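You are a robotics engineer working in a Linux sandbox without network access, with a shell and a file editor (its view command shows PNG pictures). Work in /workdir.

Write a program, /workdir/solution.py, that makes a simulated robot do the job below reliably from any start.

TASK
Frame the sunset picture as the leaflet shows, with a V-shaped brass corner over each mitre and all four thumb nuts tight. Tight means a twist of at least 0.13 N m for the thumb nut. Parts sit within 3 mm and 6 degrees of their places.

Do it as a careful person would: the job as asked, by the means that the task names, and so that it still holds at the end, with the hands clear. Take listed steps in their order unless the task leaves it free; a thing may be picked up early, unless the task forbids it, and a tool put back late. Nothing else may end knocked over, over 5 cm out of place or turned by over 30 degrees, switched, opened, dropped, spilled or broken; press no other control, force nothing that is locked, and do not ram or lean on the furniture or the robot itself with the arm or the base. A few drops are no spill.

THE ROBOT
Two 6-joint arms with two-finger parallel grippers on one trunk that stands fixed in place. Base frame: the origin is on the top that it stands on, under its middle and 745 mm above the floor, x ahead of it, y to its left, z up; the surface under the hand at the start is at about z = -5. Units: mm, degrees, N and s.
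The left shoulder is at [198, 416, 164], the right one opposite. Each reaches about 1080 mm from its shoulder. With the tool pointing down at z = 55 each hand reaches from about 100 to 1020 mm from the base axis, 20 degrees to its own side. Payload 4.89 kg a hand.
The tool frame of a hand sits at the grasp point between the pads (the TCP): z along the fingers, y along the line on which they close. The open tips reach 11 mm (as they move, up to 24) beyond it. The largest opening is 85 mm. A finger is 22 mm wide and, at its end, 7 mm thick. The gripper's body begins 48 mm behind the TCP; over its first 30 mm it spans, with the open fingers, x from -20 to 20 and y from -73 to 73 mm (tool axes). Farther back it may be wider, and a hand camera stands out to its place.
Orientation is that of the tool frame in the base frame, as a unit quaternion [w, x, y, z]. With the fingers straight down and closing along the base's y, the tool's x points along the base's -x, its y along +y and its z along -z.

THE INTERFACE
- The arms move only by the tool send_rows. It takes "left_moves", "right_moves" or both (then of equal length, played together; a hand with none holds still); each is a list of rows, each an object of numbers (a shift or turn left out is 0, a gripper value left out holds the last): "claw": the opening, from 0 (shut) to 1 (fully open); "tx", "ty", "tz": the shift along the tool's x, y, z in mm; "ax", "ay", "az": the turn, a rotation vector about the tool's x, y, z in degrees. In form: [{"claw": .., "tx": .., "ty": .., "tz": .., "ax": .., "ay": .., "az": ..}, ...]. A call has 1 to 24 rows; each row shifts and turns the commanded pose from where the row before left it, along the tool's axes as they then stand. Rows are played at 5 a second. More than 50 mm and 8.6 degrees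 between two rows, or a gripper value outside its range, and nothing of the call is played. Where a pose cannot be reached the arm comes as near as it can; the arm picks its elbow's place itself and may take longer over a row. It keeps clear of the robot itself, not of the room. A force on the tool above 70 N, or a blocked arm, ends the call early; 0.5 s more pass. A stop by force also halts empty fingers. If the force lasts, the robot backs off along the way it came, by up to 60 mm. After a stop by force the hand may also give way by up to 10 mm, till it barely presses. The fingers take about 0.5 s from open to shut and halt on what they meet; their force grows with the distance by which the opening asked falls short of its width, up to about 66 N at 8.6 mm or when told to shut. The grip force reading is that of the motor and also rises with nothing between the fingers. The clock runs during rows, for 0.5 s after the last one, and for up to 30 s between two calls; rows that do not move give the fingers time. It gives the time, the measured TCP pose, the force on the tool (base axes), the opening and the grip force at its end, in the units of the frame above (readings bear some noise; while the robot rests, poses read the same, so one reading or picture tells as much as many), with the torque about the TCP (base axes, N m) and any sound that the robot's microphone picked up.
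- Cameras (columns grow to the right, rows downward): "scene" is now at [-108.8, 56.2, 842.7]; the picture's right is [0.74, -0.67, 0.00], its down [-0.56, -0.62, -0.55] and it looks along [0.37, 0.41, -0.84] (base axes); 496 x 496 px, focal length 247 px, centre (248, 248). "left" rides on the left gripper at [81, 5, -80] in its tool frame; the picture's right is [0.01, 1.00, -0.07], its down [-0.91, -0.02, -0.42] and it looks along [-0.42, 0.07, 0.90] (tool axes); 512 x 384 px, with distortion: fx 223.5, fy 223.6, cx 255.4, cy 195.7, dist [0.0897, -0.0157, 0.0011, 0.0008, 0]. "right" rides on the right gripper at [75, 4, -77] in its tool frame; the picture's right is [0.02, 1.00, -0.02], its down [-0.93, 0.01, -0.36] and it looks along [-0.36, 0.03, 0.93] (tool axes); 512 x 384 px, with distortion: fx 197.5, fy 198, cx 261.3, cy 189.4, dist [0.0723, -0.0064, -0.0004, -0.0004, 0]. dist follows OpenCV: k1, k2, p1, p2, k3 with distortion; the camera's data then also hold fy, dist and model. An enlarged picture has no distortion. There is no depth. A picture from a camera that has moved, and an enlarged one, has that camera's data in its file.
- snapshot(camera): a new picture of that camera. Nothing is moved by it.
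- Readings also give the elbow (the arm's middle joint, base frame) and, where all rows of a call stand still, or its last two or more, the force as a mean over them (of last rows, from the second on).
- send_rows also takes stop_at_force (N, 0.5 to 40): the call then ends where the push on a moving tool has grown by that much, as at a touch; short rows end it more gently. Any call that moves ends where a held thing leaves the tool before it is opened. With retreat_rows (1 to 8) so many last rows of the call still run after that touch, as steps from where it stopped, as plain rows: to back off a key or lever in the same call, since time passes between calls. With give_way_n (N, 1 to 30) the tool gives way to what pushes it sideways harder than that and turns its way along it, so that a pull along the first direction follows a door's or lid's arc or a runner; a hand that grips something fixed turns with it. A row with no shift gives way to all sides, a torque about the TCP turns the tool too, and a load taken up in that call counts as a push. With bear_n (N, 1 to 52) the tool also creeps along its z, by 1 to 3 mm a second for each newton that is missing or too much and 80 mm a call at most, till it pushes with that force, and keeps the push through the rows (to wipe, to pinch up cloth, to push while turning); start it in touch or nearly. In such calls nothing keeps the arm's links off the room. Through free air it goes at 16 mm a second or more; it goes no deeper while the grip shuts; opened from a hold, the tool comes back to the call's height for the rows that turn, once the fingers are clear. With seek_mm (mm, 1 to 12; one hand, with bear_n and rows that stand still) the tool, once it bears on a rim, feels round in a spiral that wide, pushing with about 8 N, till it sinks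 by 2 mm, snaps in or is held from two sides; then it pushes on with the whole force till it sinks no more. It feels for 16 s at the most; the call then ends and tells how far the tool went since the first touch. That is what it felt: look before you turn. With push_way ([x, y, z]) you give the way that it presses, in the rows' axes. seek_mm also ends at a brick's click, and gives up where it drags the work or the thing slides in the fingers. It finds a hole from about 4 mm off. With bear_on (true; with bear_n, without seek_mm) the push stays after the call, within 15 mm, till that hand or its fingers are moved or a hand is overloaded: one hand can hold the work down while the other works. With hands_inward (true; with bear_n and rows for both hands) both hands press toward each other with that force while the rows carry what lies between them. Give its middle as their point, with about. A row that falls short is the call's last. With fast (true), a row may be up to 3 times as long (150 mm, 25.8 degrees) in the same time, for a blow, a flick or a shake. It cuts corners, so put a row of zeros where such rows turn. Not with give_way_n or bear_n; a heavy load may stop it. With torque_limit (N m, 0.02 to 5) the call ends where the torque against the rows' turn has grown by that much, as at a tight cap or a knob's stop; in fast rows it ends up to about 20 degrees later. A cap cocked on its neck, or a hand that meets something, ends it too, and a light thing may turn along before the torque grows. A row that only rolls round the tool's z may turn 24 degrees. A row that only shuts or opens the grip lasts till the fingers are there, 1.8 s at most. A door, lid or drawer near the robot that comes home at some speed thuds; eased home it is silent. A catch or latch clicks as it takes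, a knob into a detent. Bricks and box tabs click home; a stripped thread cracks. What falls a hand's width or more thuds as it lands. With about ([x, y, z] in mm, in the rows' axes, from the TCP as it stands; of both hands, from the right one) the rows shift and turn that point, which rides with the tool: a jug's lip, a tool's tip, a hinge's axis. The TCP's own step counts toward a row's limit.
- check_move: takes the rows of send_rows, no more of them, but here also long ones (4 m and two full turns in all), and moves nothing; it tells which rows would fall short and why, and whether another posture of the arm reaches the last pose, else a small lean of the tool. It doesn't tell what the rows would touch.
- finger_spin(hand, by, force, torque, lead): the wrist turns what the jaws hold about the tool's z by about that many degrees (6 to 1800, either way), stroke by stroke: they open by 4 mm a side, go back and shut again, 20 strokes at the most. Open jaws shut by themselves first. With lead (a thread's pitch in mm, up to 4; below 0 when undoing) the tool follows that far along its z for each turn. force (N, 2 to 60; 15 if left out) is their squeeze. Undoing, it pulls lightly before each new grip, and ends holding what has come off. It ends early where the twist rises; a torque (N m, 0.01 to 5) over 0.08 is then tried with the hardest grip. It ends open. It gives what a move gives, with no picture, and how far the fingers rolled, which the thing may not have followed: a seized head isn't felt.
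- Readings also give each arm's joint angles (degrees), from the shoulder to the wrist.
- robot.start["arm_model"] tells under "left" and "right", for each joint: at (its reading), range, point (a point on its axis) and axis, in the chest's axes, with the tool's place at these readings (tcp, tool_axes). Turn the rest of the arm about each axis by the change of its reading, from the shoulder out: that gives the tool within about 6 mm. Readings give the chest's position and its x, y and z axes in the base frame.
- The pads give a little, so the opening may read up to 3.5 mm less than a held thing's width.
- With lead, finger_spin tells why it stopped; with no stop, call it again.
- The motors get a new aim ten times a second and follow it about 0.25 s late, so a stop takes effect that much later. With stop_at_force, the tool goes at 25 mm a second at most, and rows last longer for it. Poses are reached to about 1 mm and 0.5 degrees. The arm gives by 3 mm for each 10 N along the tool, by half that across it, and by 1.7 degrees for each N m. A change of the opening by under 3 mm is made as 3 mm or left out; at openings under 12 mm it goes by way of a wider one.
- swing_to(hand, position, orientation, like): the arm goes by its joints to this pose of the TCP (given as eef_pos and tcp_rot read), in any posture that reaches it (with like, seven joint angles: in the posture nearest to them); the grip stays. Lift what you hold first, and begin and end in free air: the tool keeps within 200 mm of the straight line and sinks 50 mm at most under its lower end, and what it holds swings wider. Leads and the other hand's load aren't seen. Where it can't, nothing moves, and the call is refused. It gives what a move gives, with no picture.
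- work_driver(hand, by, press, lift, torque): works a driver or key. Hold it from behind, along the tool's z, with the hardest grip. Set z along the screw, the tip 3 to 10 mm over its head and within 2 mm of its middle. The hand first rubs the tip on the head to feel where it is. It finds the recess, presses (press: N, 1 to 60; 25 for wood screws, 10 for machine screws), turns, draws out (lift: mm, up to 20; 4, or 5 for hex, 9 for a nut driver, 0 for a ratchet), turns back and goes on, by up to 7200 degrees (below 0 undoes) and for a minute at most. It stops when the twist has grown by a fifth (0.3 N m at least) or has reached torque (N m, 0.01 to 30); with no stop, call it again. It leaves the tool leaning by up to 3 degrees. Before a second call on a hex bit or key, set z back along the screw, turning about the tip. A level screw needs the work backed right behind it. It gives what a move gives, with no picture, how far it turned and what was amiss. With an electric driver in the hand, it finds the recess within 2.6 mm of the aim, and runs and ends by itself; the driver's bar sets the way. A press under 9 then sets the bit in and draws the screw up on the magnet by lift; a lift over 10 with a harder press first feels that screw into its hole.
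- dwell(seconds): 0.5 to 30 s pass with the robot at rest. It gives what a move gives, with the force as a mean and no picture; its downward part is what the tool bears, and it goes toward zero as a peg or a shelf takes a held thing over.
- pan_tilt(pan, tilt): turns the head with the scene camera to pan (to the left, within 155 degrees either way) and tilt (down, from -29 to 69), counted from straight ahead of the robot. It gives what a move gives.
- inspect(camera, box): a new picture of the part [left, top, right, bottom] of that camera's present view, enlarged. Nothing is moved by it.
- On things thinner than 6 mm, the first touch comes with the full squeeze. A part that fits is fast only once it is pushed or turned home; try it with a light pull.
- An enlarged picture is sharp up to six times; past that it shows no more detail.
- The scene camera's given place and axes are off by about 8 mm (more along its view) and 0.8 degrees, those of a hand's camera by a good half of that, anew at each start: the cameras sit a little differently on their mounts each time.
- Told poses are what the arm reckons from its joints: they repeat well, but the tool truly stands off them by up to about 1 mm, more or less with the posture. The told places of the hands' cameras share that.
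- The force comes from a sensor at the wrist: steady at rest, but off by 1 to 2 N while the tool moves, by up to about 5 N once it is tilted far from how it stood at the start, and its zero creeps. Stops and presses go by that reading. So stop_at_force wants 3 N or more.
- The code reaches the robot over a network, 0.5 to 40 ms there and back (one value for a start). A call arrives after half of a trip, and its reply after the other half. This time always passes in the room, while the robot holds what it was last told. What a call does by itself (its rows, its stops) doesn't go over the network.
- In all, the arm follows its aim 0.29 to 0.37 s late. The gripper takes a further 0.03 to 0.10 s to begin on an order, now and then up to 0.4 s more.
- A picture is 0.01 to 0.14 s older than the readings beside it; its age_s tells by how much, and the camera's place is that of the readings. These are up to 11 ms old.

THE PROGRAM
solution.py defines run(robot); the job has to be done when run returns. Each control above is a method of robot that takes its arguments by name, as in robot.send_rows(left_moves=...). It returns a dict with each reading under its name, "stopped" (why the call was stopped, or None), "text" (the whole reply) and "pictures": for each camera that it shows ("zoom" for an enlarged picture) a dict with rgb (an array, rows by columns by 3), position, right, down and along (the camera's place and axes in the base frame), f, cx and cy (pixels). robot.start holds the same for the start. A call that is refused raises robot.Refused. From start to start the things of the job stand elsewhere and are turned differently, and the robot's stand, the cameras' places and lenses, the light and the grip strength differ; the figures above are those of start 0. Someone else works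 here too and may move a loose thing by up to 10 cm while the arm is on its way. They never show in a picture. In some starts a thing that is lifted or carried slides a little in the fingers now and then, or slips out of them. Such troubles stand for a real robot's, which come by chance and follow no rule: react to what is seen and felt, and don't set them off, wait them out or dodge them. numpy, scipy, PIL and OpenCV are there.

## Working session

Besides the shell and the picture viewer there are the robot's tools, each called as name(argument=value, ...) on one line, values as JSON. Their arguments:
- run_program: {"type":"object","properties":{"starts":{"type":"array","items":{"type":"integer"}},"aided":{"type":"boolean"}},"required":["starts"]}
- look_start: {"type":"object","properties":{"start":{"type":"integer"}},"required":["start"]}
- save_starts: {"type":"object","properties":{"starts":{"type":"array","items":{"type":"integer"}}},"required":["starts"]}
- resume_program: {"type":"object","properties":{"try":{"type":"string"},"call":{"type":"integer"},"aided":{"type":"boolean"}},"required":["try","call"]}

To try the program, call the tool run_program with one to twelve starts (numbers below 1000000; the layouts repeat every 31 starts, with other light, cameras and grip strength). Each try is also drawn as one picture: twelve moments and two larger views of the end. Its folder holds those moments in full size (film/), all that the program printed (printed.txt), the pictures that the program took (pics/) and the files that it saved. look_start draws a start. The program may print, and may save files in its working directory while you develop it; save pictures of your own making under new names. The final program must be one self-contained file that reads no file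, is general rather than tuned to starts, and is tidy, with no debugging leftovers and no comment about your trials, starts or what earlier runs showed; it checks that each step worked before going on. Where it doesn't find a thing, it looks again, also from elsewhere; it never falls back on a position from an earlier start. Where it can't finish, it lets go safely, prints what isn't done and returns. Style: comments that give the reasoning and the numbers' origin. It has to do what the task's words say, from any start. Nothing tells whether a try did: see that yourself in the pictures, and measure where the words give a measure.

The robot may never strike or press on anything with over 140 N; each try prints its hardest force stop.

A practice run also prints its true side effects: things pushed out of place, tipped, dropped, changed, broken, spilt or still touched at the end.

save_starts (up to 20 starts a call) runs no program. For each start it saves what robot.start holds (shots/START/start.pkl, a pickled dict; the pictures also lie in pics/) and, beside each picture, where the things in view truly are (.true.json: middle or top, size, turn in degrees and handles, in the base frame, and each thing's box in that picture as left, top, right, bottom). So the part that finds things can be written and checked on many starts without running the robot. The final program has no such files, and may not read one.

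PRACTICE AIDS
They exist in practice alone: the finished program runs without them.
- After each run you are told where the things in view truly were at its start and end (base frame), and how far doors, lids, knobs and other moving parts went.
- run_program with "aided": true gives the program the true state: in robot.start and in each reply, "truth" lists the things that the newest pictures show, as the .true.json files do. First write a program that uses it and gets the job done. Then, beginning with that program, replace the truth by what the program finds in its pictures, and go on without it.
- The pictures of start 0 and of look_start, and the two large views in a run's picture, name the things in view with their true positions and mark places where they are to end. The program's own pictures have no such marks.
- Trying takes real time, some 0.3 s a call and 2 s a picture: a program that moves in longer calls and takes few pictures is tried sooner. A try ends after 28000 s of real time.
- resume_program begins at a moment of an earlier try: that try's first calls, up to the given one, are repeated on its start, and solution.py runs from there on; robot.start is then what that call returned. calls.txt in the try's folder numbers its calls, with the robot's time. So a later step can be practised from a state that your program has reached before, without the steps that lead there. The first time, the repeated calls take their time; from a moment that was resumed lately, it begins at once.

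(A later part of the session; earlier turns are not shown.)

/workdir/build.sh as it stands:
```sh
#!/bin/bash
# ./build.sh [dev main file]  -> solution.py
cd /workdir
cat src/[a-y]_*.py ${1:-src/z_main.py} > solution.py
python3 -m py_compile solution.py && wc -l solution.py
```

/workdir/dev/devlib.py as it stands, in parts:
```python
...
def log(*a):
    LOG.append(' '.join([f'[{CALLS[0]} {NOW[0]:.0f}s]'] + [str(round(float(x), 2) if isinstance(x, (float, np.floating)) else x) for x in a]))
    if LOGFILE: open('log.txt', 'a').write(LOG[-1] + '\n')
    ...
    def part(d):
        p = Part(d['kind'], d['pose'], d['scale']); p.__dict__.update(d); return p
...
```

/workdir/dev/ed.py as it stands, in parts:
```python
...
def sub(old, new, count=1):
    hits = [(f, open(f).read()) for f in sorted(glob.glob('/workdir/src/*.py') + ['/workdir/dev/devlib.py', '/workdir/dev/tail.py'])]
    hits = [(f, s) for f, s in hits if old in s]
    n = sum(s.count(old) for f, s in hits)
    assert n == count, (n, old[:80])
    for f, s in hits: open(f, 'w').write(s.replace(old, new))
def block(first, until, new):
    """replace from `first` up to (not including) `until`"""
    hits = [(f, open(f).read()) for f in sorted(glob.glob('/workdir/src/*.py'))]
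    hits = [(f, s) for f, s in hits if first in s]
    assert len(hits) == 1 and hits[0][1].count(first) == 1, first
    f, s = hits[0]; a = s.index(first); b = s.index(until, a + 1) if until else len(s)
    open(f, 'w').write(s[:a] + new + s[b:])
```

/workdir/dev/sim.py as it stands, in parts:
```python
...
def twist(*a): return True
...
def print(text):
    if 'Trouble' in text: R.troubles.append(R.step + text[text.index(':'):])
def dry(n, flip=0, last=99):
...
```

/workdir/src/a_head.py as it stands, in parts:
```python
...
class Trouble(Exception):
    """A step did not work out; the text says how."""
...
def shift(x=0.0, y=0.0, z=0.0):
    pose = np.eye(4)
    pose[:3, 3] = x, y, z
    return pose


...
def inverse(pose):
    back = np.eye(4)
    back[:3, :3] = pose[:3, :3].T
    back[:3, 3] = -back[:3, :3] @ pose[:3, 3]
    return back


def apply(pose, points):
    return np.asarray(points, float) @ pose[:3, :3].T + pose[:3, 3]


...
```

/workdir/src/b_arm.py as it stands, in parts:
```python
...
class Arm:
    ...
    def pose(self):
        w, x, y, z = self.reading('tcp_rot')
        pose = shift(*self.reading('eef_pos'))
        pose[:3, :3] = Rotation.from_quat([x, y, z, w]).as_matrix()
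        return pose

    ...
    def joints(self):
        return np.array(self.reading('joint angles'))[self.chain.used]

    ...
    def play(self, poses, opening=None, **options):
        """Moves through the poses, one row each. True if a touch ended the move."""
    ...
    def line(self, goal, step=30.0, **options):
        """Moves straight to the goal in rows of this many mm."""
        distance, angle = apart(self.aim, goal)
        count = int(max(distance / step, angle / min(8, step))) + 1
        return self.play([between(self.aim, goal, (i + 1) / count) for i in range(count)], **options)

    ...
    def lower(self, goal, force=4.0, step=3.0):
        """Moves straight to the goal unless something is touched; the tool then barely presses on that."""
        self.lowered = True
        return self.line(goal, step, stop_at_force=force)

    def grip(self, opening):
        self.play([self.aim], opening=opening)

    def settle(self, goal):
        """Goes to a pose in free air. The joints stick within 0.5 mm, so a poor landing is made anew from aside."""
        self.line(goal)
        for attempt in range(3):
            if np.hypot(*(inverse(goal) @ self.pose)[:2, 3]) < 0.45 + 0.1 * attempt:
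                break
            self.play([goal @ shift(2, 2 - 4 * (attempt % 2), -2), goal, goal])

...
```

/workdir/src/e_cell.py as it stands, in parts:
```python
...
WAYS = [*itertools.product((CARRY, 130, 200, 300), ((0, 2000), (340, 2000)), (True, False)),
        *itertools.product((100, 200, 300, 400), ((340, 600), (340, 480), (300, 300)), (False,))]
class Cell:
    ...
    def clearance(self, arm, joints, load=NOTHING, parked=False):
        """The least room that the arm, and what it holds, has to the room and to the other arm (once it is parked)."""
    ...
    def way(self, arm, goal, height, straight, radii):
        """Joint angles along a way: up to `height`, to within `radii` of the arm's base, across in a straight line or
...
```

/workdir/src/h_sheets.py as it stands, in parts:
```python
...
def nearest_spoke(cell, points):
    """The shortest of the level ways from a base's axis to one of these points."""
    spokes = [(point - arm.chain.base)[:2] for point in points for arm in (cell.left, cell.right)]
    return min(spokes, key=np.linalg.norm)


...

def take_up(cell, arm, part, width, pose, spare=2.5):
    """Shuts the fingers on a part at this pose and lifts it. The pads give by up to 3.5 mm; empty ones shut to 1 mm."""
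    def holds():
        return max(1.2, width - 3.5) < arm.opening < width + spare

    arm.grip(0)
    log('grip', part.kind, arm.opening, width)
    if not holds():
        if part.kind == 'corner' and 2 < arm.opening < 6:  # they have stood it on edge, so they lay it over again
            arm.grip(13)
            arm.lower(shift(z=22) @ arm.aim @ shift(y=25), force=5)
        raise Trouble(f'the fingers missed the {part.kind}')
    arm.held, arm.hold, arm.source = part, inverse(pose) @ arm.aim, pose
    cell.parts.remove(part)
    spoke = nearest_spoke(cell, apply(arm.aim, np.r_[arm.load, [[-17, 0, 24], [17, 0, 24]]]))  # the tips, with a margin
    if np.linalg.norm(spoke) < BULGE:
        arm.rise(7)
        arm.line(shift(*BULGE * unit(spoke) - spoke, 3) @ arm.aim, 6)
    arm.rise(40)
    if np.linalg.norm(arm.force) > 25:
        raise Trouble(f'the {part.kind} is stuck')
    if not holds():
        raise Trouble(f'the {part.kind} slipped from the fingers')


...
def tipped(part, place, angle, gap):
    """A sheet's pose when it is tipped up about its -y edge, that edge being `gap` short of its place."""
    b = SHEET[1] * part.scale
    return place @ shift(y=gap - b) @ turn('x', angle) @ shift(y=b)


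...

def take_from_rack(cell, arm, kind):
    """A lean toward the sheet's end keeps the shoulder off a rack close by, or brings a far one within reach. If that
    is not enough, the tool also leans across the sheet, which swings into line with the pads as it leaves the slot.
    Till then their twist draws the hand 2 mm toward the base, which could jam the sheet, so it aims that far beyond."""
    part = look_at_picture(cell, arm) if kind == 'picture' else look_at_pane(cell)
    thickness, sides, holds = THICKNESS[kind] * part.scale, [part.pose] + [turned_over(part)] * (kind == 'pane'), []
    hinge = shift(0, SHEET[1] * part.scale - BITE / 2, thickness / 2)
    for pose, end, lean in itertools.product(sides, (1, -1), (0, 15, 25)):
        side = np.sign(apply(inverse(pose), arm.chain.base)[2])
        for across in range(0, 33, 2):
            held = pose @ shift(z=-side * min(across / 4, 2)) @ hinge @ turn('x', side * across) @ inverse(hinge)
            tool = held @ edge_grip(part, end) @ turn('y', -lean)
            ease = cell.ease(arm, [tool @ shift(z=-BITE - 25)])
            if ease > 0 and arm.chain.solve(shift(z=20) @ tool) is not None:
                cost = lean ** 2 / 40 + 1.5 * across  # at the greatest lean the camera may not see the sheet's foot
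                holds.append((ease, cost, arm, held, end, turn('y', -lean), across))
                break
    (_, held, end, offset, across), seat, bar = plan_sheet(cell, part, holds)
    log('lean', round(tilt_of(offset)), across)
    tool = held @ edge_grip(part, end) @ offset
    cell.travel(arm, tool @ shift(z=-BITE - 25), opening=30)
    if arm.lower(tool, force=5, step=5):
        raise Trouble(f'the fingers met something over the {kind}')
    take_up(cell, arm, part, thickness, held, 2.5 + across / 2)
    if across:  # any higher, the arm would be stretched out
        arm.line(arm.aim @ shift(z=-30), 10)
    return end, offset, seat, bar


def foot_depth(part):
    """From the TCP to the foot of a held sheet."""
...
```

```bash
cd /workdir && cat dev/t98.py dev/sim.py dev/tr.py dev/ed.py dev/b.sh; ls runs | tail -12
```

```text
exec(open('/workdir/dev/sim.py').read())
for n in sys.argv[1:]:
    dry(int(n)%31,int(n)//31,7)
    builtins.print('    ',[l.split('] lean')[1] for l in LOG if '] lean' in l])
# kinematic dry run of the whole job with perfect perception: python3 dev/sim.py layouts...
exec(open('/workdir/dev/lay.py').read()); exec(open('/workdir/src/z_main.py').read())
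ATTEMPTS = 2
class Fake:
    class Refused(Exception): pass
    def __init__(self, n):
        self.world = W = mk(n); self.start = dict(W.robot.start); self.n = n; self.width = 0; self.rows = 0; self.worst = {}; self.step = ''; self.strokes = 0; self.touch = False
        self.size = ([t['size'] for t in W.things if 'leaflet' in t['name']] or [[430, 196, 270]])[0]; W.leaflet_half = self.size[0] / 2
        self.q, self.aim = {}, {}
        for a in (W.left, W.right): self.aim[a.name] = a.pose; self.q[a.name] = a.chain.follow(a.pose, a.joints)
        self.open = dict(left=85, right=85)
    def note(self, key, v):
        if v < self.worst.get(key, (999,))[0]: self.worst[key] = (round(v), self.step + (f".{self.rows}" if self.step == "0" else ""))
    def send_rows(self, left_moves=None, right_moves=None, **kw):
        h = 'left' if left_moves else 'right'; W = self.world; a = getattr(W, h); b = W.other(a); c = a.chain; stopped = None
        theirs = b.chain.spheres(self.q[b.name])
        for row in left_moves or right_moves:
            self.rows += 1; self.aim[h] = self.aim[h] @ motion([row.get(k, 0) for k in ('tx', 'ty', 'tz', 'ax', 'ay', 'az')])
            if 'claw' in row: self.open[h] = max(85 * row['claw'], self.width)
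            q = c.follow(self.aim[h], self.q[h])
            if q is None or (q < c.range[:, 0]).any() or (q > c.range[:, 1]).any() or q[2] > 158.8 or q[1] < -58: self.aim[h] = c.forward(self.q[h]); stopped = f'limit {q}'; break
            self.q[h] = q; S = c.spheres(q)
            self.note('leaflet', np.min(W.leaflet_distance(S) - c.radii))
            for p in W.loose('picture', 'pane'): self.note('sheet', np.min((p.distance(S) - c.radii)[c.swings & (c.link < 5)]))
            self.note('arm', np.min(np.linalg.norm(S[:, None] - theirs, axis=2) - c.radii[:, None] - b.chain.radii))
        if 'torque_limit' in kw or 'stop_at_force' in kw and self.touch: stopped = 'asked'
        T = self.aim[h]; x, y, z, w = Rotation.from_matrix(T[:3, :3]).as_quat(); j = np.zeros(7); j[c.used] = self.q[h]
        return {'stopped': stopped, 'text': '', 'time': self.rows / 5, h + '_eef_pos': T[:3, 3], h + '_tcp_rot': [w, x, y, z], h + '_joint angles': j, h + '_opening': self.open[h], h + '_grip_force': 50}
    def snapshot(self, camera): return {'pictures': {camera: None}}
class Picture:
    def __init__(self, *a, **k): self.hidden = []; self.told = self.pose = np.eye(4); self.place = np.array([0, 5000 * (-1) ** FLIP, 0]); self.call = 0
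Cell.overview = Cell.look = lambda self, arm: Picture(); Cell.enlarge = lambda *a: Picture(); Cell.arm_bodies = lambda *a: []
_view = Cell.view
def view(self, arm, point, *a):
    r = _view(self, arm, point, *a)
    if not r: R.blind.append(R.step + arm.name[0])
    return r
Cell.view = view
def leaflet_place(cell, pictures): return R.world.leaflet.copy()
def measure_leaflet(cell, pictures, margin): cell.leaflet, cell.leaflet_half = R.world.leaflet @ shift(3 - margin), R.world.leaflet_half + 7 + margin
def candidates(cell, pictures, kind, near=None, *a):
    if not pictures: return []
    if kind == 'panel': return [(1, (cell.panel or R.world.panel).pose)]
    if kind == 'rack': return [(1, R.rack)]
    return [(1, p.pose) for p in R.world.loose(kind)]
def picture_candidates(cell, pictures, near=None): return [(1, p.pose) for p in R.world.loose('picture')] if pictures else []
def fit_edges(pictures, at, start, *a, **k): n = np.array(start, float); n[10] = R.world.scale; return n, 1
def fit_pose(pictures, outline, pose, *a, **k): return pose, float(len(pictures) > 0)
def climb(p, o, pose, *a): return 1, pose
def feel(*a, f=feel): return 0 * f(*a)
def stand_on_panel(*a, f=stand_on_panel):
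    R.touch = True; r = f(*a); R.touch = False; h = a[1]; h.line(h.aim @ inverse(h.hold) @ shift(y=12) @ h.hold); return 0
def find_bare_panel(cell, pictures): return Part("panel", R.world.panel.pose, R.world.scale)
def tell_from_shadow(*a): pass
def tones_of(*a): return np.zeros((2, 2, 3))
def sample(p, im, points): return np.ones((*points.shape[:2], 3) if points.shape[1] > 20 else points.shape[:2]), np.ones(points.shape[:2], bool)
def likeness(t, r): return t
_lap = look_at_picture
def look_at_picture(cell, arm):
    p = _lap(cell, arm); cell.parts = [q for q in cell.parts if q.kind != 'pane'] + [Part('pane', R.world.loose('pane')[0].pose, cell.scale)]; return p
def foot_corner(*a): return OVERHANG
def refine_upright(c, p, pose): return pose
def centre_on_stud(*a): pass
def twist(*a): return True
class Map:
    def __init__(self, pictures, images, frame, half, step):
        self.points = ground_grid(frame, *(np.arange(-h, h, step) for h in half)); d = [p.distance(self.points, axes=2) for p in R.world.parts]
        d += [box_distance(self.points[..., :2] - a.chain.base[:2], -100, 100) for a in (R.world.left, R.world.right)]
        d += [box_distance(apply(inverse(lying(*t['centre'], t['yaw'])), self.points)[..., :2], -np.array(t['size'][:2]) / 2, np.array(t['size'][:2]) / 2) for t in R.world.things if any(w in t['name'] for w in ('rest', 'rack', 'leaflet'))]
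        self.values = np.min(d, 0) > 0
_take_up, _tighten, _note = take_up, tighten, note_seated
def take_up(cell, arm, part, width, pose, *a):
    R.width = width; R.world.parts.remove(min(R.world.loose(part.kind), key=lambda p: np.linalg.norm(p.centre - part.centre))); _take_up(cell, arm, part, width, pose, *a); R.width = 0
def tighten(cell, nut): R.width = grip_width(nut); _tighten(cell, nut); R.width = 0
def print(text):
    if 'Trouble' in text: R.troubles.append(R.step + text[text.index(':'):])
def dry(n, flip=0, last=99):
    global R, FLIP, cell
    FLIP = flip % 2; R = Fake(n); R.troubles, R.blind = [], []; t = time.time(); LOG.clear()
    a, b = R.world.loose('picture', 'pane'); R.rack = lying(*(a.centre + b.centre)[:2] / 2, R.world.table, yaw_of(a.pose))
    if flip // 2: a.kind, b.kind = b.kind, a.kind
    have = {k: len(R.world.loose(k)) for k in ORDER}; cell = Cell(R); missing = ''
    for i, step in enumerate(STEPS[:last]):
        R.step = str(i); k = step[2] if len(step) > 2 else 'nut' if 'nut' in step[0] else None
        if k and not R.world.loose(k): missing += k[0]; continue
        if not carry_out(cell, *step): R.troubles.append('FAILED'); break
    R.step = 'end'; carry_out(cell, 'x', lambda cell: cell.park(cell.working))
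    plans = [l.split() for l in LOG if ' plan ' in l][1::2]
    builtins.print(n, f'{time.time() - t:.0f}s', R.rows // 5, *[f'{k}={v[0]}@{v[1]}' for k, v in R.worst.items()], ''.join(w[w.index('lean') - 1][0] + w[w.index('lean') + 1].strip('0')[:1] for w in plans),
                   [l.split('plans ')[1][2:].split(',')[0] for l in LOG if 'plans ' in l], 'slide' * any('slid' in l for l in LOG), missing and 'missing ' + missing, R.blind or '', list(dict.fromkeys(R.troubles)) or '', flush=True)
if sys.argv[0].endswith('sim.py'):
    for n in sys.argv[1:]:
        try: dry(int(n) % 31, int(n) // 31)
        except Exception: builtins.print(n, traceback.format_exc()[-160:].replace("\n", " "))
#!/usr/bin/env python3
# dev/tr.py run lo hi [thing]: calls with readings
import sys, pickle, glob, numpy as np
T = pickle.load(open(glob.glob(f'/workdir/runs/{sys.argv[1]}')[0] + '/trace.pkl', 'rb'))
for t in T:
    if int(sys.argv[2]) <= t['call'] <= int(sys.argv[3]) and t['name'] == 'send_rows':
        h = 'left' if 'left_moves' in t['args'] else 'right'; rows = t['args'][h + '_moves']
        near = sorted([x for x in t.get('truth') or [] if len(sys.argv) > 4 and sys.argv[4] in x['name']], key=lambda x: np.linalg.norm(np.subtract(x['centre'], t[h + '_eef_pos'])))[:1]
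        extra = np.round(t[h + '_joint angles']).astype(int).tolist() if sys.argv[-1] == 'j' else [(np.int_(x['centre']).tolist(), int(x['yaw']), x['tilt']) for x in near]
        print(t['call'], h[0], len(rows), *[f'{k[:6]}={v}' for k, v in t['args'].items() if 'moves' not in k], t[h + '_eef_pos'], 'F', t[h + '_force'], 'o', t[h + '_opening'], t[h + '_grip_force'], extra or '', (t['stopped'] or '').replace('stopped in ', '').replace(f' ({h} hand)', '')[:45])
import glob
def sub(old, new, count=1):
    hits = [(f, open(f).read()) for f in sorted(glob.glob('/workdir/src/*.py') + ['/workdir/dev/devlib.py', '/workdir/dev/tail.py'])]
    hits = [(f, s) for f, s in hits if old in s]
    n = sum(s.count(old) for f, s in hits)
    assert n == count, (n, old[:80])
    for f, s in hits: open(f, 'w').write(s.replace(old, new))
def block(first, until, new):
    """replace from `first` up to (not including) `until`"""
    hits = [(f, open(f).read()) for f in sorted(glob.glob('/workdir/src/*.py'))]
    hits = [(f, s) for f, s in hits if first in s]
    assert len(hits) == 1 and hits[0][1].count(first) == 1, first
    f, s = hits[0]; a = s.index(first); b = s.index(until, a + 1) if until else len(s)
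    open(f, 'w').write(s[:a] + new + s[b:])
#!/bin/bash
# dev/b.sh [last step] [attempts] [resume dir] [resume step]
cd /workdir; { cat src/z_main.py dev/devlib.py dev/tail.py; echo "LAST = ${1:-99}"; echo "ATTEMPTS = ${2:-4}"; if [ -n "$3" ]; then echo "RESUME = ('$3', $4)"; grep "STEP $4\b" runs/$3/log.txt >&2; else echo "RESUME = None"; fi; } > dev/_m.py; ./build.sh dev/_m.py
064_start338
064_start43
064_start446
064_start477
064_start511
064_start74
065_start105
065_start12
065_start43
065_start446
065_start477
065_start74
```

```bash
cd /workdir && for r in runs/065_*; do echo == $r; grep -n -E "STEP [2367] |lean|grip (pic|pane)|Attempt|attempt|stuck|no clear|Done|Not" $r/log.txt | cut -c1-170 | head -24; done
```

```text
== runs/065_start105
30:[57 82s] Done: finding the kit.
32:[57 82s] Done: measuring the right camera.
33:[57 82s] STEP 2 the picture
38:[64 122s] lean 15 14
39:[67 132s] grip picture 6.0 3.1
46:[78 151s] lean 15 14
47:[81 162s] grip picture 5.5 3.1
48:[82 163s] Trouble with the picture: the picture is stuck.
56:[107 242s] lean 15 12
57:[110 250s] grip picture 5.2 3.1
58:[111 252s] Trouble with the picture: the picture is stuck.
66:[135 321s] lean 0 16
67:[138 329s] grip picture 6.5 3.1
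68:[139 331s] Trouble with the picture: the picture is stuck.
76:[163 393s] lean 0 18
77:[166 402s] grip picture 7.2 3.1
84:[186 441s] Done: the picture.
85:[186 441s] STEP 3 finding the pane
87:[190 446s] Done: finding the pane.
89:[190 446s] plan spacer left lean 0 [12.6]
92:[196 453s] plan spacer left lean 0 [12.6]
102:[225 499s] Done: the spacer.
104:[225 499s] plan mount left lean 0 [12.6]
107:[231 507s] plan mount left lean 0 [12.6]
== runs/065_start12
31:[57 85s] Done: finding the kit.
33:[57 85s] Done: measuring the right camera.
34:[57 85s] STEP 2 the picture
39:[63 124s] lean 15 14
40:[66 135s] grip picture 6.5 3.1
47:[88 180s] Done: the picture.
48:[88 180s] STEP 3 finding the pane
50:[91 185s] Done: finding the pane.
52:[91 185s] plan spacer left lean 0 [12.6]
55:[97 192s] plan spacer left lean 0 [12.6]
66:[127 241s] Done: the spacer.
68:[127 241s] plan mount left lean 0 [12.6]
71:[133 250s] plan mount left lean 0 [12.6]
82:[164 299s] Done: the window mount.
83:[164 299s] STEP 6 the pane
86:[167 304s] lean 15 22
87:[170 312s] grip pane 9.2 3.1
99:[208 383s] Done: the pane.
100:[208 383s] STEP 7 a long rail
101:[208 383s] plan long rail left lean 0 [12.6 12.6]
105:[211 389s] plan long rail left lean 0 [12.6 12.6]
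114:[236 424s] Done: a long rail.
116:[236 424s] plan long rail left lean 0 [12.6]
119:[239 427s] plan long rail left lean 0 [12.6]
== runs/065_start43
30:[57 84s] Done: finding the kit.
32:[57 84s] Done: measuring the right camera.
33:[57 84s] STEP 2 the picture
38:[64 121s] lean 15 14
39:[67 130s] grip picture 6.3 3.1
40:[69 133s] Trouble with the picture: the left arm finds no clear way to [592. 673. 213.].
47:[99 232s] grip picture 3.3 3.1
65:[144 314s] grip picture 3.7 3.1
72:[166 396s] grip picture 3.3 3.1
81:[193 455s] Done: the picture.
82:[193 455s] STEP 3 finding the pane
84:[197 461s] Done: finding the pane.
86:[197 461s] plan spacer left lean 0 [12.6]
89:[203 468s] plan spacer left lean 0 [12.6]
100:[232 516s] Done: the spacer.
102:[232 516s] plan mount left lean 0 [12.6]
105:[238 524s] plan mount left lean 0 [12.6]
115:[267 570s] Done: the window mount.
116:[267 570s] STEP 6 the pane
119:[271 576s] lean 15 22
120:[274 583s] grip pane 8.5 3.1
121:[275 584s] Trouble with the pane: the pane is stuck.
127:[296 650s] lean 15 24
128:[300 663s] grip pane 9.2 3.1
== runs/065_start446
30:[57 83s] Done: finding the kit.
32:[57 83s] Done: measuring the right camera.
33:[57 83s] STEP 2 the picture
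38:[65 131s] lean 15 14
39:[68 142s] grip picture 6.7 3.1
61:[134 253s] Done: the picture.
62:[134 253s] STEP 3 finding the pane
64:[138 258s] Done: finding the pane.
66:[138 258s] plan spacer left lean 0 [12.6]
70:[144 266s] plan spacer left lean 0 [12.6]
81:[175 317s] Done: the spacer.
83:[175 317s] plan mount left lean 0 [12.6]
86:[183 328s] plan mount left lean 0 [12.6]
96:[212 372s] Done: the window mount.
97:[212 372s] STEP 6 the pane
100:[216 377s] lean 15 22
101:[219 384s] grip pane 9.2 3.1
108:[241 427s] Done: the pane.
109:[241 427s] STEP 7 a long rail
110:[241 427s] plan long rail left lean 0 [12.6 12.6]
114:[244 432s] plan long rail left lean 0 [12.6 12.6]
126:[279 482s] Done: a long rail.
128:[279 482s] plan long rail left lean 0 [12.6]
131:[282 485s] plan long rail left lean 0 [12.6]
== runs/065_start477
29:[57 84s] Done: finding the kit.
31:[57 84s] Done: measuring the right camera.
32:[57 84s] STEP 2 the picture
37:[60 118s] lean 15 14
38:[63 128s] grip picture 6.0 3.1
39:[65 131s] Trouble with the picture: the left arm finds no clear way to [591. 674. 213.].
58:[136 357s] Done: taking the hands clear.
== runs/065_start74
30:[57 87s] Done: finding the kit.
32:[57 87s] Done: measuring the right camera.
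33:[57 87s] STEP 2 the picture
38:[66 137s] lean 15 28
44:[75 156s] lean 15 14
45:[78 164s] grip picture 6.0 3.1
58:[105 256s] lean 0 18
59:[108 264s] grip picture 6.8 3.1
60:[109 266s] Trouble with the picture: the picture is stuck.
68:[131 339s] lean 15 12
69:[134 350s] grip picture 5.6 3.1
70:[135 351s] Trouble with the picture: the picture is stuck.
78:[159 422s] lean 0 18
79:[163 434s] grip picture 6.8 3.1
91:[200 501s] Done: the picture.
92:[200 501s] STEP 3 finding the pane
94:[204 506s] Done: finding the pane.
96:[204 506s] plan spacer left lean 0 [12.6]
99:[210 514s] plan spacer left lean 0 [12.6]
111:[240 567s] Done: the spacer.
113:[240 567s] plan mount left lean 0 [12.6]
116:[246 575s] plan mount left lean 0 [12.6]
126:[276 625s] Done: the window mount.
127:[276 625s] STEP 6 the pane
```

```bash
cd /workdir && for x in "105 66 69" "105 80 83" "105 109 111" "105 137 139" "105 165 168" "12 65 68" "12 169 172" "43 273 276" "43 299 302" "477 62 70"; do set -- $x; echo == $1; python3 dev/tr.py 065_start$1 $2 $3 | cut -c1-170; done; sed -n 39,58p runs/065_start477/log.txt | cut -c1-170
```

```text
== 105
66 l 9 stop_a=5 [839.6, 946.5, 160.2] F [0.6, 0.5, 0.1] o 30.0 0.0  
67 l 1 [837.2, 942.2, 161.1] F [-3.9, -7.1, 2.1] o 6.0 90.1  
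68 l 5 [839.8, 946.8, 200.3] F [1.0, 0.0, -1.2] o 0.0 68.4  row 5: the held thing left the tool; the comm
69 l 2 [839.7, 946.8, 200.3] F [1.0, 0.0, -1.3] o 0.0 67.4  
== 105
80 l 9 stop_a=5 [833.3, 949.6, 160.5] F [-0.3, 0.8, -0.2] o 30.0 0.1  
81 l 1 [831.0, 946.3, 160.9] F [-6.0, -6.2, 4.5] o 5.5 89.1  
82 l 5 [837.0, 941.2, 167.0] F [19.2, -7.5, -47.2] o 5.2 89.1  
83 l 2 [837.5, 940.8, 167.9] F [19.4, -8.3, -45.7] o 5.2 89.3  
== 105
109 l 9 stop_a=5 [830.7, 948.3, 160.0] F [0.7, 0.2, 0.0] o 30.0 0.1  
110 l 1 [830.0, 947.1, 160.3] F [6.6, 3.6, 1.6] o 5.2 89.9  
111 l 5 [830.4, 947.3, 160.7] F [12.3, 11.5, -56.0] o 4.8 88.5  
== 105
137 l 9 stop_a=5 [829.8, 949.9, 159.9] F [0.0, 0.9, 1.8] o 30.4 0.0  
138 l 1 [828.0, 947.5, 160.6] F [3.6, 0.4, 2.1] o 6.5 90.2  
139 l 5 [828.4, 947.7, 161.0] F [13.1, 6.6, -53.2] o 5.5 89.7  
== 105
165 l 9 stop_a=5 [831.9, 951.7, 159.9] F [-0.2, 0.7, 1.0] o 30.0 0.2  
166 l 1 [829.6, 948.4, 160.6] F [-4.9, -5.4, 3.3] o 7.2 91.2  
167 l 5 [830.5, 951.1, 198.4] F [-1.2, -1.3, -1.3] o 3.1 86.9  
168 l 4 [825.8, 945.6, 228.2] F [-0.1, 1.4, -1.2] o 3.1 87.0  
== 12
65 l 9 stop_a=5 [839.8, 944.7, 160.4] F [-1.8, -0.5, -0.1] o 29.9 0.1  
66 l 1 [838.6, 942.2, 160.6] F [-4.1, -4.2, 2.8] o 6.5 59.1  
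67 l 5 [840.4, 943.9, 199.8] F [-1.2, -0.6, -2.1] o 3.2 55.2  
68 l 4 [829.7, 943.3, 228.4] F [-0.8, 0.3, -2.2] o 3.2 54.6  
== 12
169 l 9 stop_a=5 [852.9, 990.7, 160.5] F [-0.9, -0.7, -1.0] o 30.4 0.1  
170 l 1 [851.7, 989.4, 161.1] F [-3.0, -3.9, 1.0] o 9.2 59.3  
171 l 5 [852.2, 990.7, 200.6] F [-0.7, -0.7, -2.5] o 3.2 55.1  
172 l 4 [839.8, 987.0, 227.5] F [-1.0, -0.8, -2.1] o 3.2 55.0  
== 43
273 l 9 stop_a=5 [850.9, 987.3, 159.2] F [1.0, -0.3, -2.5] o 30.0 0.1  
274 l 1 [850.3, 985.6, 160.1] F [0.0, -3.3, -1.3] o 8.5 90.8  
275 l 5 [854.8, 982.5, 164.3] F [24.6, 1.1, -52.1] o 8.1 91.2  
276 l 2 [854.8, 982.3, 164.8] F [25.4, 1.9, -50.8] o 8.1 90.7  
== 43
299 l 9 stop_a=5 [854.8, 989.6, 159.5] F [0.6, -0.4, -3.9] o 30.3 0.2  
300 l 1 [853.1, 987.5, 160.4] F [-2.4, -4.9, -1.1] o 9.2 90.6  
301 l 5 [855.0, 989.9, 197.8] F [0.7, -0.3, -4.8] o 3.3 86.4  
302 l 4 [841.1, 985.3, 225.4] F [1.4, -0.3, -5.2] o 3.3 85.7  
== 477
62 l 9 stop_a=5 [838.6, 945.3, 160.4] F [-0.3, 0.1, 0.7] o 30.3 0.0  
63 l 1 [836.5, 942.3, 161.1] F [-4.8, -5.7, 3.0] o 6.0 81.1  
64 l 5 [839.1, 945.0, 199.8] F [0.1, -0.1, -1.0] o 3.3 79.1  
65 l 3 [828.5, 944.1, 228.3] F [0.1, 0.0, -0.5] o 3.3 78.8  
66 l 2 [828.6, 944.2, 228.2] F [0.0, -0.1, -0.8] o 3.3 78.9  
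67 l 4 [839.1, 944.9, 202.8] F [-0.3, 0.4, -0.3] o 3.3 78.5  
68 l 19 stop_a=4.0 [839.0, 944.6, 179.7] F [-0.2, 0.0, 0.8] o 3.3 79.6  row 11: the force on the tool changed by as m
69 l 1 [838.9, 944.7, 179.7] F [-0.4, -0.1, 0.8] o 12.9 0.0  
70 l 5 [838.9, 945.0, 228.9] F [-0.3, 0.0, -0.1] o 12.9 0.0  
[65 131s] Trouble with the picture: the left arm finds no clear way to [591. 674. 213.].
[78 161s] Trouble with the picture: the picture is not where it seemed to be.
[85 168s] fallen picture [843.1 882.1  16.8 137.6   6. ] 0.86
[91 192s] fallen picture [843.  881.8  16.6 137.5   5.9] 0.87
[91 192s] plans [(-2, 1, (50, np.float64(10.0)), -1), (-2, 1, (50, np.float64(10.0)), -1), (-3, -1, (50, np.float64(8.0)), -1)] 8
[93 217s] scoop left 1 50 45.88 -2.03
[93 217s] Trouble with the picture: there is no room for a finger under the picture.
[103 232s] fallen picture [842.6 881.2  17.1 138.1   6.2] 0.86
[109 249s] fallen picture [842.9 881.   17.1 138.1   6. ] 0.87
[109 249s] plans [(-2, 1, (50, np.float64(10.0)), -1), (-2, 1, (50, np.float64(10.0)), -1), (-3, -1, (50, np.float64(8.0)), -1)] 8
[112 281s] scoop left 1 50 45.93 -1.02
[112 281s] Trouble with the picture: there is no room for a finger under the picture.
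[121 294s] fallen picture [842.7 880.5  16.6 138.6   6.3] 0.87
[127 315s] fallen picture [842.6 880.3  16.8 138.7   6.4] 0.89
[127 315s] plans [(-3, 1, (50, np.float64(8.0)), -1), (-3, 1, (50, np.float64(8.0)), -1), (-4, -1, (50, np.float64(6.0)), -1)] 8
[129 345s] scoop left -1 50 46.26 -6.35
[129 345s] Trouble with the picture: there is no room for a finger under the picture.
[132 349s] NOT DONE from step 2
[135 353s] final panel [544.6 645.6   6.6 132.5   0. ] 1.03
[136 357s] Done: taking the hands clear.
```

```bash
cd /workdir && cat dev/off.py; ls runs/065_start477; cat > dev/t120.py <<'E'
exec(open('/workdir/dev/sim.py').read())
_tr = Cell.travel
def travel(self, arm, goal, opening=None):
    try: _tr(self, arm, goal, opening)
    except NoWay:
        if arm.held:
            load = np.r_[arm.load]
            builtins.print('start', self.clearance(arm, arm.joints, load), arm.joints.round(), self.carry)
            for height, radii, straight in WAYS:
                path = self.way(arm, goal, max(height, self.carry), straight, radii)
                builtins.print(height, radii, straight, None if path is None else [round(self.clearance(arm, j, load)) for j in path])
            sys.exit()
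        raise
Cell.travel = travel
dry(12, int(sys.argv[1]), 7)
E
python3 dev/t120.py 2; sed -n 33,39p runs/065_start477/log.txt | cut -c1-200; grep -n "def note_picture" -A16 src/*.py | cut -c1-150
```

```text
# offline helpers: from dev.off import *
import sys,os,pickle,glob,json
exec(''.join(open(f).read() for f in sorted(glob.glob('/workdir/src/[a-y]_*.py'))))
exec(open('/workdir/dev/devlib.py').read())
from PIL import Image,ImageDraw
def draw(picture,outline=None,points=None,k=1,col=(255,0,255)):
    im=np.clip(picture.rgb,0,255).astype(np.uint8).copy()
    if k!=1: im=cv2.resize(im,None,fx=k,fy=k,interpolation=cv2.INTER_CUBIC)
    for pts,c in ((outline.points if outline is not None else None,col),(points,(0,255,0))):
        if pts is None: continue
        px,d=picture.project(np.asarray(pts,float))
        for p in px[d>5]: cv2.circle(im,tuple(np.round(((p+.5)*k-.5)*8).astype(int)),4,c,-1,cv2.LINE_AA,3)
    return im
def sheet(ims,out='/workdir/dev/m.png',c=3):
    h=max(i.shape[0] for i in ims);w=max(i.shape[1] for i in ims);r=(len(ims)+c-1)//c
    M=np.zeros((h*r,w*min(c,len(ims)),3),np.uint8)
    for k,i in enumerate(ims): M[k//c*h:k//c*h+i.shape[0],k%c*w:k%c*w+i.shape[1]]=i if i.ndim==3 else i[...,None]
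    Image.fromarray(M).save(out)
def rectify(picture,frame,xr,yr,step=0.5):
    xs,ys=np.meshgrid(np.arange(*xr,step),np.arange(*yr,step)[::-1])
    px,d=picture.project(apply(frame,np.stack([xs,ys,0*xs],-1)))
    im=picture.colours(px); im[(px<0).any(-1)|(px>picture.size-1).any(-1)]=0
    return np.clip(im,0,255).astype(np.uint8)
calls.txt
film
film.png
fits.pkl
log.txt
pics
pics.pkl
printed.txt
solution.py
state_0.pkl
state_1.pkl
state_2.pkl
trace.pkl
start 49.961615398058875 [-47.  59.  30. 113.  77. -85.] 68.0
68.0 (0, 2000) True [50, 14, -5, 25, 64, 64, 64, 64, 64, 64, 64, 64, 64, 64, 64]
68.0 (0, 2000) False [50, 28, 8, -6, 32, 64, 64, 64, 64, 64, 64, 64, 64, 64, 64]
68.0 (340, 2000) True [50, 14, -5, 25, 64, 64, 64, 64, 64, 64, 64, 64, 64, 64, 64]
68.0 (340, 2000) False [50, 28, 8, -6, 32, 64, 64, 64, 64, 64, 64, 64, 64, 64, 64]
130 (0, 2000) True None
130 (0, 2000) False None
130 (340, 2000) True None
130 (340, 2000) False None
200 (0, 2000) True None
200 (0, 2000) False None
200 (340, 2000) True None
200 (340, 2000) False None
300 (0, 2000) True None
300 (0, 2000) False None
300 (340, 2000) True None
300 (340, 2000) False None
100 (340, 600) False [50, 58, 24, 3, 0, 35, 64, 64, 64, 64, 64, 64, 64, 64, 64, 64, 64, 64]
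100 (340, 480) False [50, 58, 23, 1, 3, 39, 64, 64, 64, 64, 64, 64, 64, 64, 64, 64, 64, 64, 64, 64, 64, 64]
100 (300, 300) False [50, 58, 21, -2, 8, 46, 64, 64, 64, 64, 64, 64, 64, 64, 64, 64, 64, 45, 31, 27, 42, 64, 64, 64, 64, 64, 64, 64, 64, 64]
200 (340, 600) False [50, 56, 26, 3, 0, 35, 64, 64, 64, 64, 64, 64, 64, 64, 64, 64, 64, 64, 64, 64]
200 (340, 480) False [50, 56, 24, 1, 3, 39, 64, 64, 64, 64, 64, 64, 64, 64, 64, 64, 64, 64, 64, 64, 64, 64, 64, 64]
200 (300, 300) False [50, 56, 21, -2, 8, 46, 64, 64, 64, 64, 64, 64, 64, 64, 64, 64, 64, 46, 37, 37, 53, 64, 64, 64, 64, 64, 64, 64, 64, 64, 64, 64]
300 (340, 600) False [50, 28, 9, -6, 23, 59, 64, 64, 64, 64, 64, 64, 64, 64, 64, 64, 64, 64, 64, 64, 64, 64, 64]
300 (340, 480) False [50, 25, 6, -5, 28, 62, 64, 64, 64, 64, 64, 64, 64, 64, 64, 64, 64, 64, 64, 64, 64, 64, 64, 64, 64, 64, 64]
300 (300, 300) False [50, 22, 2, 2, 37, 64, 64, 64, 64, 64, 64, 64, 64, 64, 64, 64, 64, 62, 57, 63, 64, 64, 64, 64, 64, 64, 64, 64, 64, 64, 64, 64, 64, 64, 64]
400 (340, 600) False [50, 35, 20, 8, 18, 53, 64, 64, 64, 64, 64, 64, 64, 64, 64, 64, 64, 64, 64, 64, 64, 64, 64, 64, 64, 64, 64]
400 (340, 480) False [50, 30, 11, -4, 21, 58, 64, 64, 64, 64, 64, 64, 64, 64, 64, 64, 64, 64, 64, 64, 64, 64, 64, 64, 64, 64, 64, 64, 64, 64]
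400 (300, 300) False [50, 25, 6, -4, 30, 64, 64, 64, 64, 64, 64, 64, 64, 64, 64, 64, 64, 64, 64, 64, 64, 64, 64, 64, 64, 64, 64, 64, 64, 64, 64, 64, 64, 64, 64, 64, 64, 64]
[60 118s] picture [891.8 911.9  76.8 -36.8  90. ] 0.63
[60 118s] refined [876.4 919.7  76.8 -38.2  90. ]
[60 118s] printed 14.45 wood -0.12
[60 118s] plans [(-10, -1, (14,), -1), (-10, -1, (14,), -1), (-10, -1, (18,), -1)] 16
[60 118s] lean 15 14
[63 128s] grip picture 6.0 3.1
[65 131s] Trouble with the picture: the left arm finds no clear way to [591. 674. 213.].
src/g_survey.py:89:def note_picture(cell, pose):
src/g_survey.py-90-    """The pane hardly shows. Until the rack has been seen whole, the arms reckon with one on either side."""
src/g_survey.py-91-    cell.parts = [part for part in cell.parts if part.kind not in ('picture', 'pane')]
src/g_survey.py-92-    cell.parts += [Part(kind, pose @ shift(z=side * SLOT_GAP * cell.scale), cell.scale)
src/g_survey.py-93-                   for kind, side in (('picture', 0), ('pane', -1), ('pane', 1))]
src/g_survey.py-94-    cell.slot = pose[:3, 3]
src/g_survey.py-95-    cell.choose_parking()
src/g_survey.py-96-
src/g_survey.py-97-
src/g_survey.py-98-def frame_outline(cell):
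src/g_survey.py-99-    """The edges that show where the panel is, in its frame: its own, and those of the parts that cover them."""
src/g_survey.py-100-    outline = cell.panel.outline
src/g_survey.py-101-    for sheet in [part for part in cell.seated('picture', *BAR) if part.done][-1:]:  # it has play, so it counts half
src/g_survey.py-102-        outline += sheet.outline[::2].moved(sheet.seat)
src/g_survey.py-103-    for rail in cell.seated(*RAIL_HALF):
src/g_survey.py-104-        outline = outline[apply(inverse(rail.seat), outline.points)[:, 1] < -RAIL_IN * cell.scale - 8]
src/g_survey.py-105-    for rail in cell.seated(*RAIL_HALF):  # without their mitres; the sheets keep them at the outer end of their play
```

```bash
cd /workdir && cp -r src old/src_ctx17 && python3 - <<'E'
exec(open('dev/ed.py').read())
block("def take_up(cell, arm, part, width, pose, spare=2.5):", "    spoke = nearest_spoke(cell, apply(arm.aim, np.r_[arm.load", '''def grasp(cell, arm, part, width, pose, spare):
    """Shuts the fingers on a part of this width at this pose."""
    arm.grip(0)
    log('grip', part.kind, arm.opening, width)
    if not arm.spans(width, spare):
        if part.kind == 'corner' and 2 < arm.opening < 6:  # they have stood it on edge, so they lay it over again
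            arm.grip(13)
            arm.lower(shift(z=22) @ arm.aim @ shift(y=25), force=5)
        raise Trouble(f'the fingers missed the {part.kind}')
    arm.held, arm.hold, arm.source = part, inverse(pose) @ arm.aim, pose
    cell.parts.remove(part)


def take_up(cell, arm, part, width, pose, spare=2.5):
    grasp(cell, arm, part, width, pose, spare)
''')
sub("""    if not holds():
        raise Trouble(f'the {part.kind} slipped from the fingers')""", """    if not arm.spans(width, spare):
        raise Trouble(f'the {part.kind} slipped from the fingers')""")
sub("""    def settle(self, goal):""", """    def spans(self, width, spare):
        \"\"\"Whether the shut fingers hold a thing this wide. The pads give by up to 3.5 mm; empty ones shut to 1 mm.\"\"\"
        return max(1.2, width - 3.5) < self.opening < width + spare

    def settle(self, goal):""")
sub("""def take_from_rack(cell, arm, kind):""", '''def draw_from_slot(arm):
    """Lifts a sheet that leaning pads twist. It jams unless the hand is within 2 mm of its plane, so the hand tries
    beside that, too. The arm, all but stretched out, then gets the foot over the other sheet by leaning farther."""
    start, inward = arm.aim, np.sign(apply(inverse(arm.source), arm.chain.base)[2])
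    for out in (0, 3, 6, -3):
        arm.play([shift(*-inward * out * arm.source[:2, 2]) @ start])
        if not arm.line(shift(z=40) @ arm.aim, 5, stop_at_force=20):
            arm.line(tipped(arm.held, arm.aim @ inverse(arm.hold), 8 * inward, 145) @ arm.hold, 15)
            arm.lowered = False
            return
        log('jam', out, arm.force, arm.pose[2, 3] - start[2, 3])
    arm.play([start], opening=30)
    raise Trouble(f'the {arm.held.kind} is stuck')


def take_from_rack(cell, arm, kind):''')
sub("""    Till then their twist draws the hand 2 mm toward the base, which could jam the sheet, so it aims that far beyond.\"\"\"""",
    """    Till then their twist draws the hand up to 2.5 mm toward the base, so it aims that far beyond.\"\"\"""")
sub("min(across / 4, 2))", "min(across / 4, 2.5))")
sub("""    take_up(cell, arm, part, thickness, held, 2.5 + across / 2)
    if across:  # any higher, the arm would be stretched out
        arm.line(arm.aim @ shift(z=-30), 10)
""", """    if across:
        grasp(cell, arm, part, thickness, held, 2.5 + across / 2)
        draw_from_slot(arm)
    else:
        take_up(cell, arm, part, thickness, held)
""")
s=open('dev/sim.py').read()
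s=s.replace("_take_up, _tighten, _note = take_up,","_take_up, _tighten, _note = grasp,").replace("def take_up(cell, arm, part, width, pose, *a):","def grasp(cell, arm, part, width, pose, *a):")
open('dev/sim.py','w').write(s)
E
grep -n "take_up" src/*.py dev/devlib.py dev/tail.py dev/inj*.py | cut -c1-140; python3 dev/sim.py 3; python3 dev/t98.py 12 43 74 105 22 53 84
```

```text
src/h_sheets.py:32:def take_up(cell, arm, part, width, pose, spare=2.5):
src/h_sheets.py:286:        take_up(cell, arm, part, thickness, held)
src/h_sheets.py:339:        take_up(cell, arm, part, thickness, arm.aim @ inverse(arm.hold), 4.5)
src/i_flat.py:192:    take_up(cell, arm, part, width, part.pose)
src/k_fallen.py:134:    take_up(cell, arm, part, arm.opening, lowest)
src/k_fallen.py:236:        take_up(cell, arm, part, width, place @ resting(part, roll))
src/l_sheetfall.py:80:    take_up(cell, arm, part, THICKNESS[part.kind] * part.scale, held, 4.5)  # the pins may keep it askew in the finger
dev/inject.py:3:_send, _take_up, _carry_out = Arm.send, take_up, carry_out
dev/inject.py:17:def take_up(cell, arm, part, width, pose, *a):
dev/inject.py:19:    _take_up(cell, arm, part, width, pose, *a)
3 27s 483 leaflet=32@5 sheet=77@1 arm=77@1 llllllllllllll3 ['17', '17']    
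12 5s 174 leaflet=104@0.5 sheet=191@4 arm=166@end ll ['-10', '-25']    
     [' 15 14', ' 15 24']
12 5s 177 leaflet=104@0.5 sheet=191@4 arm=166@end ll ['-10', '-25']    
     [' 15 14', ' 15 24']
12 5s 170 leaflet=104@0.5 sheet=151@4 arm=166@end ll ['-25', '-10']   ['2l'] 
     [' 15 24', ' 15 14']
12 6s 173 leaflet=104@0.5 sheet=151@4 arm=166@end ll ['-25', '-10']   ['2l'] 
     [' 15 24', ' 15 14']
22 7s 226 leaflet=84@4 sheet=25@2 arm=71@0.70 ll1 ['11', '16']    
     [' 0 0', ' 0 0']
22 7s 231 leaflet=84@4 sheet=25@2 arm=71@0.70 ll1 ['11', '16']    
     [' 0 0', ' 0 0']
22 7s 231 leaflet=84@4 sheet=27@0.25 arm=71@0.70 ll1 ['16', '17']    
     [' 0 0', ' 0 0']
```

```bash
cd /workdir && dev/b.sh 7 5 && python3 -c "import ast;ast.parse(open('solution.py').read());print('ok')"
```

```text
3002 solution.py
ok
```

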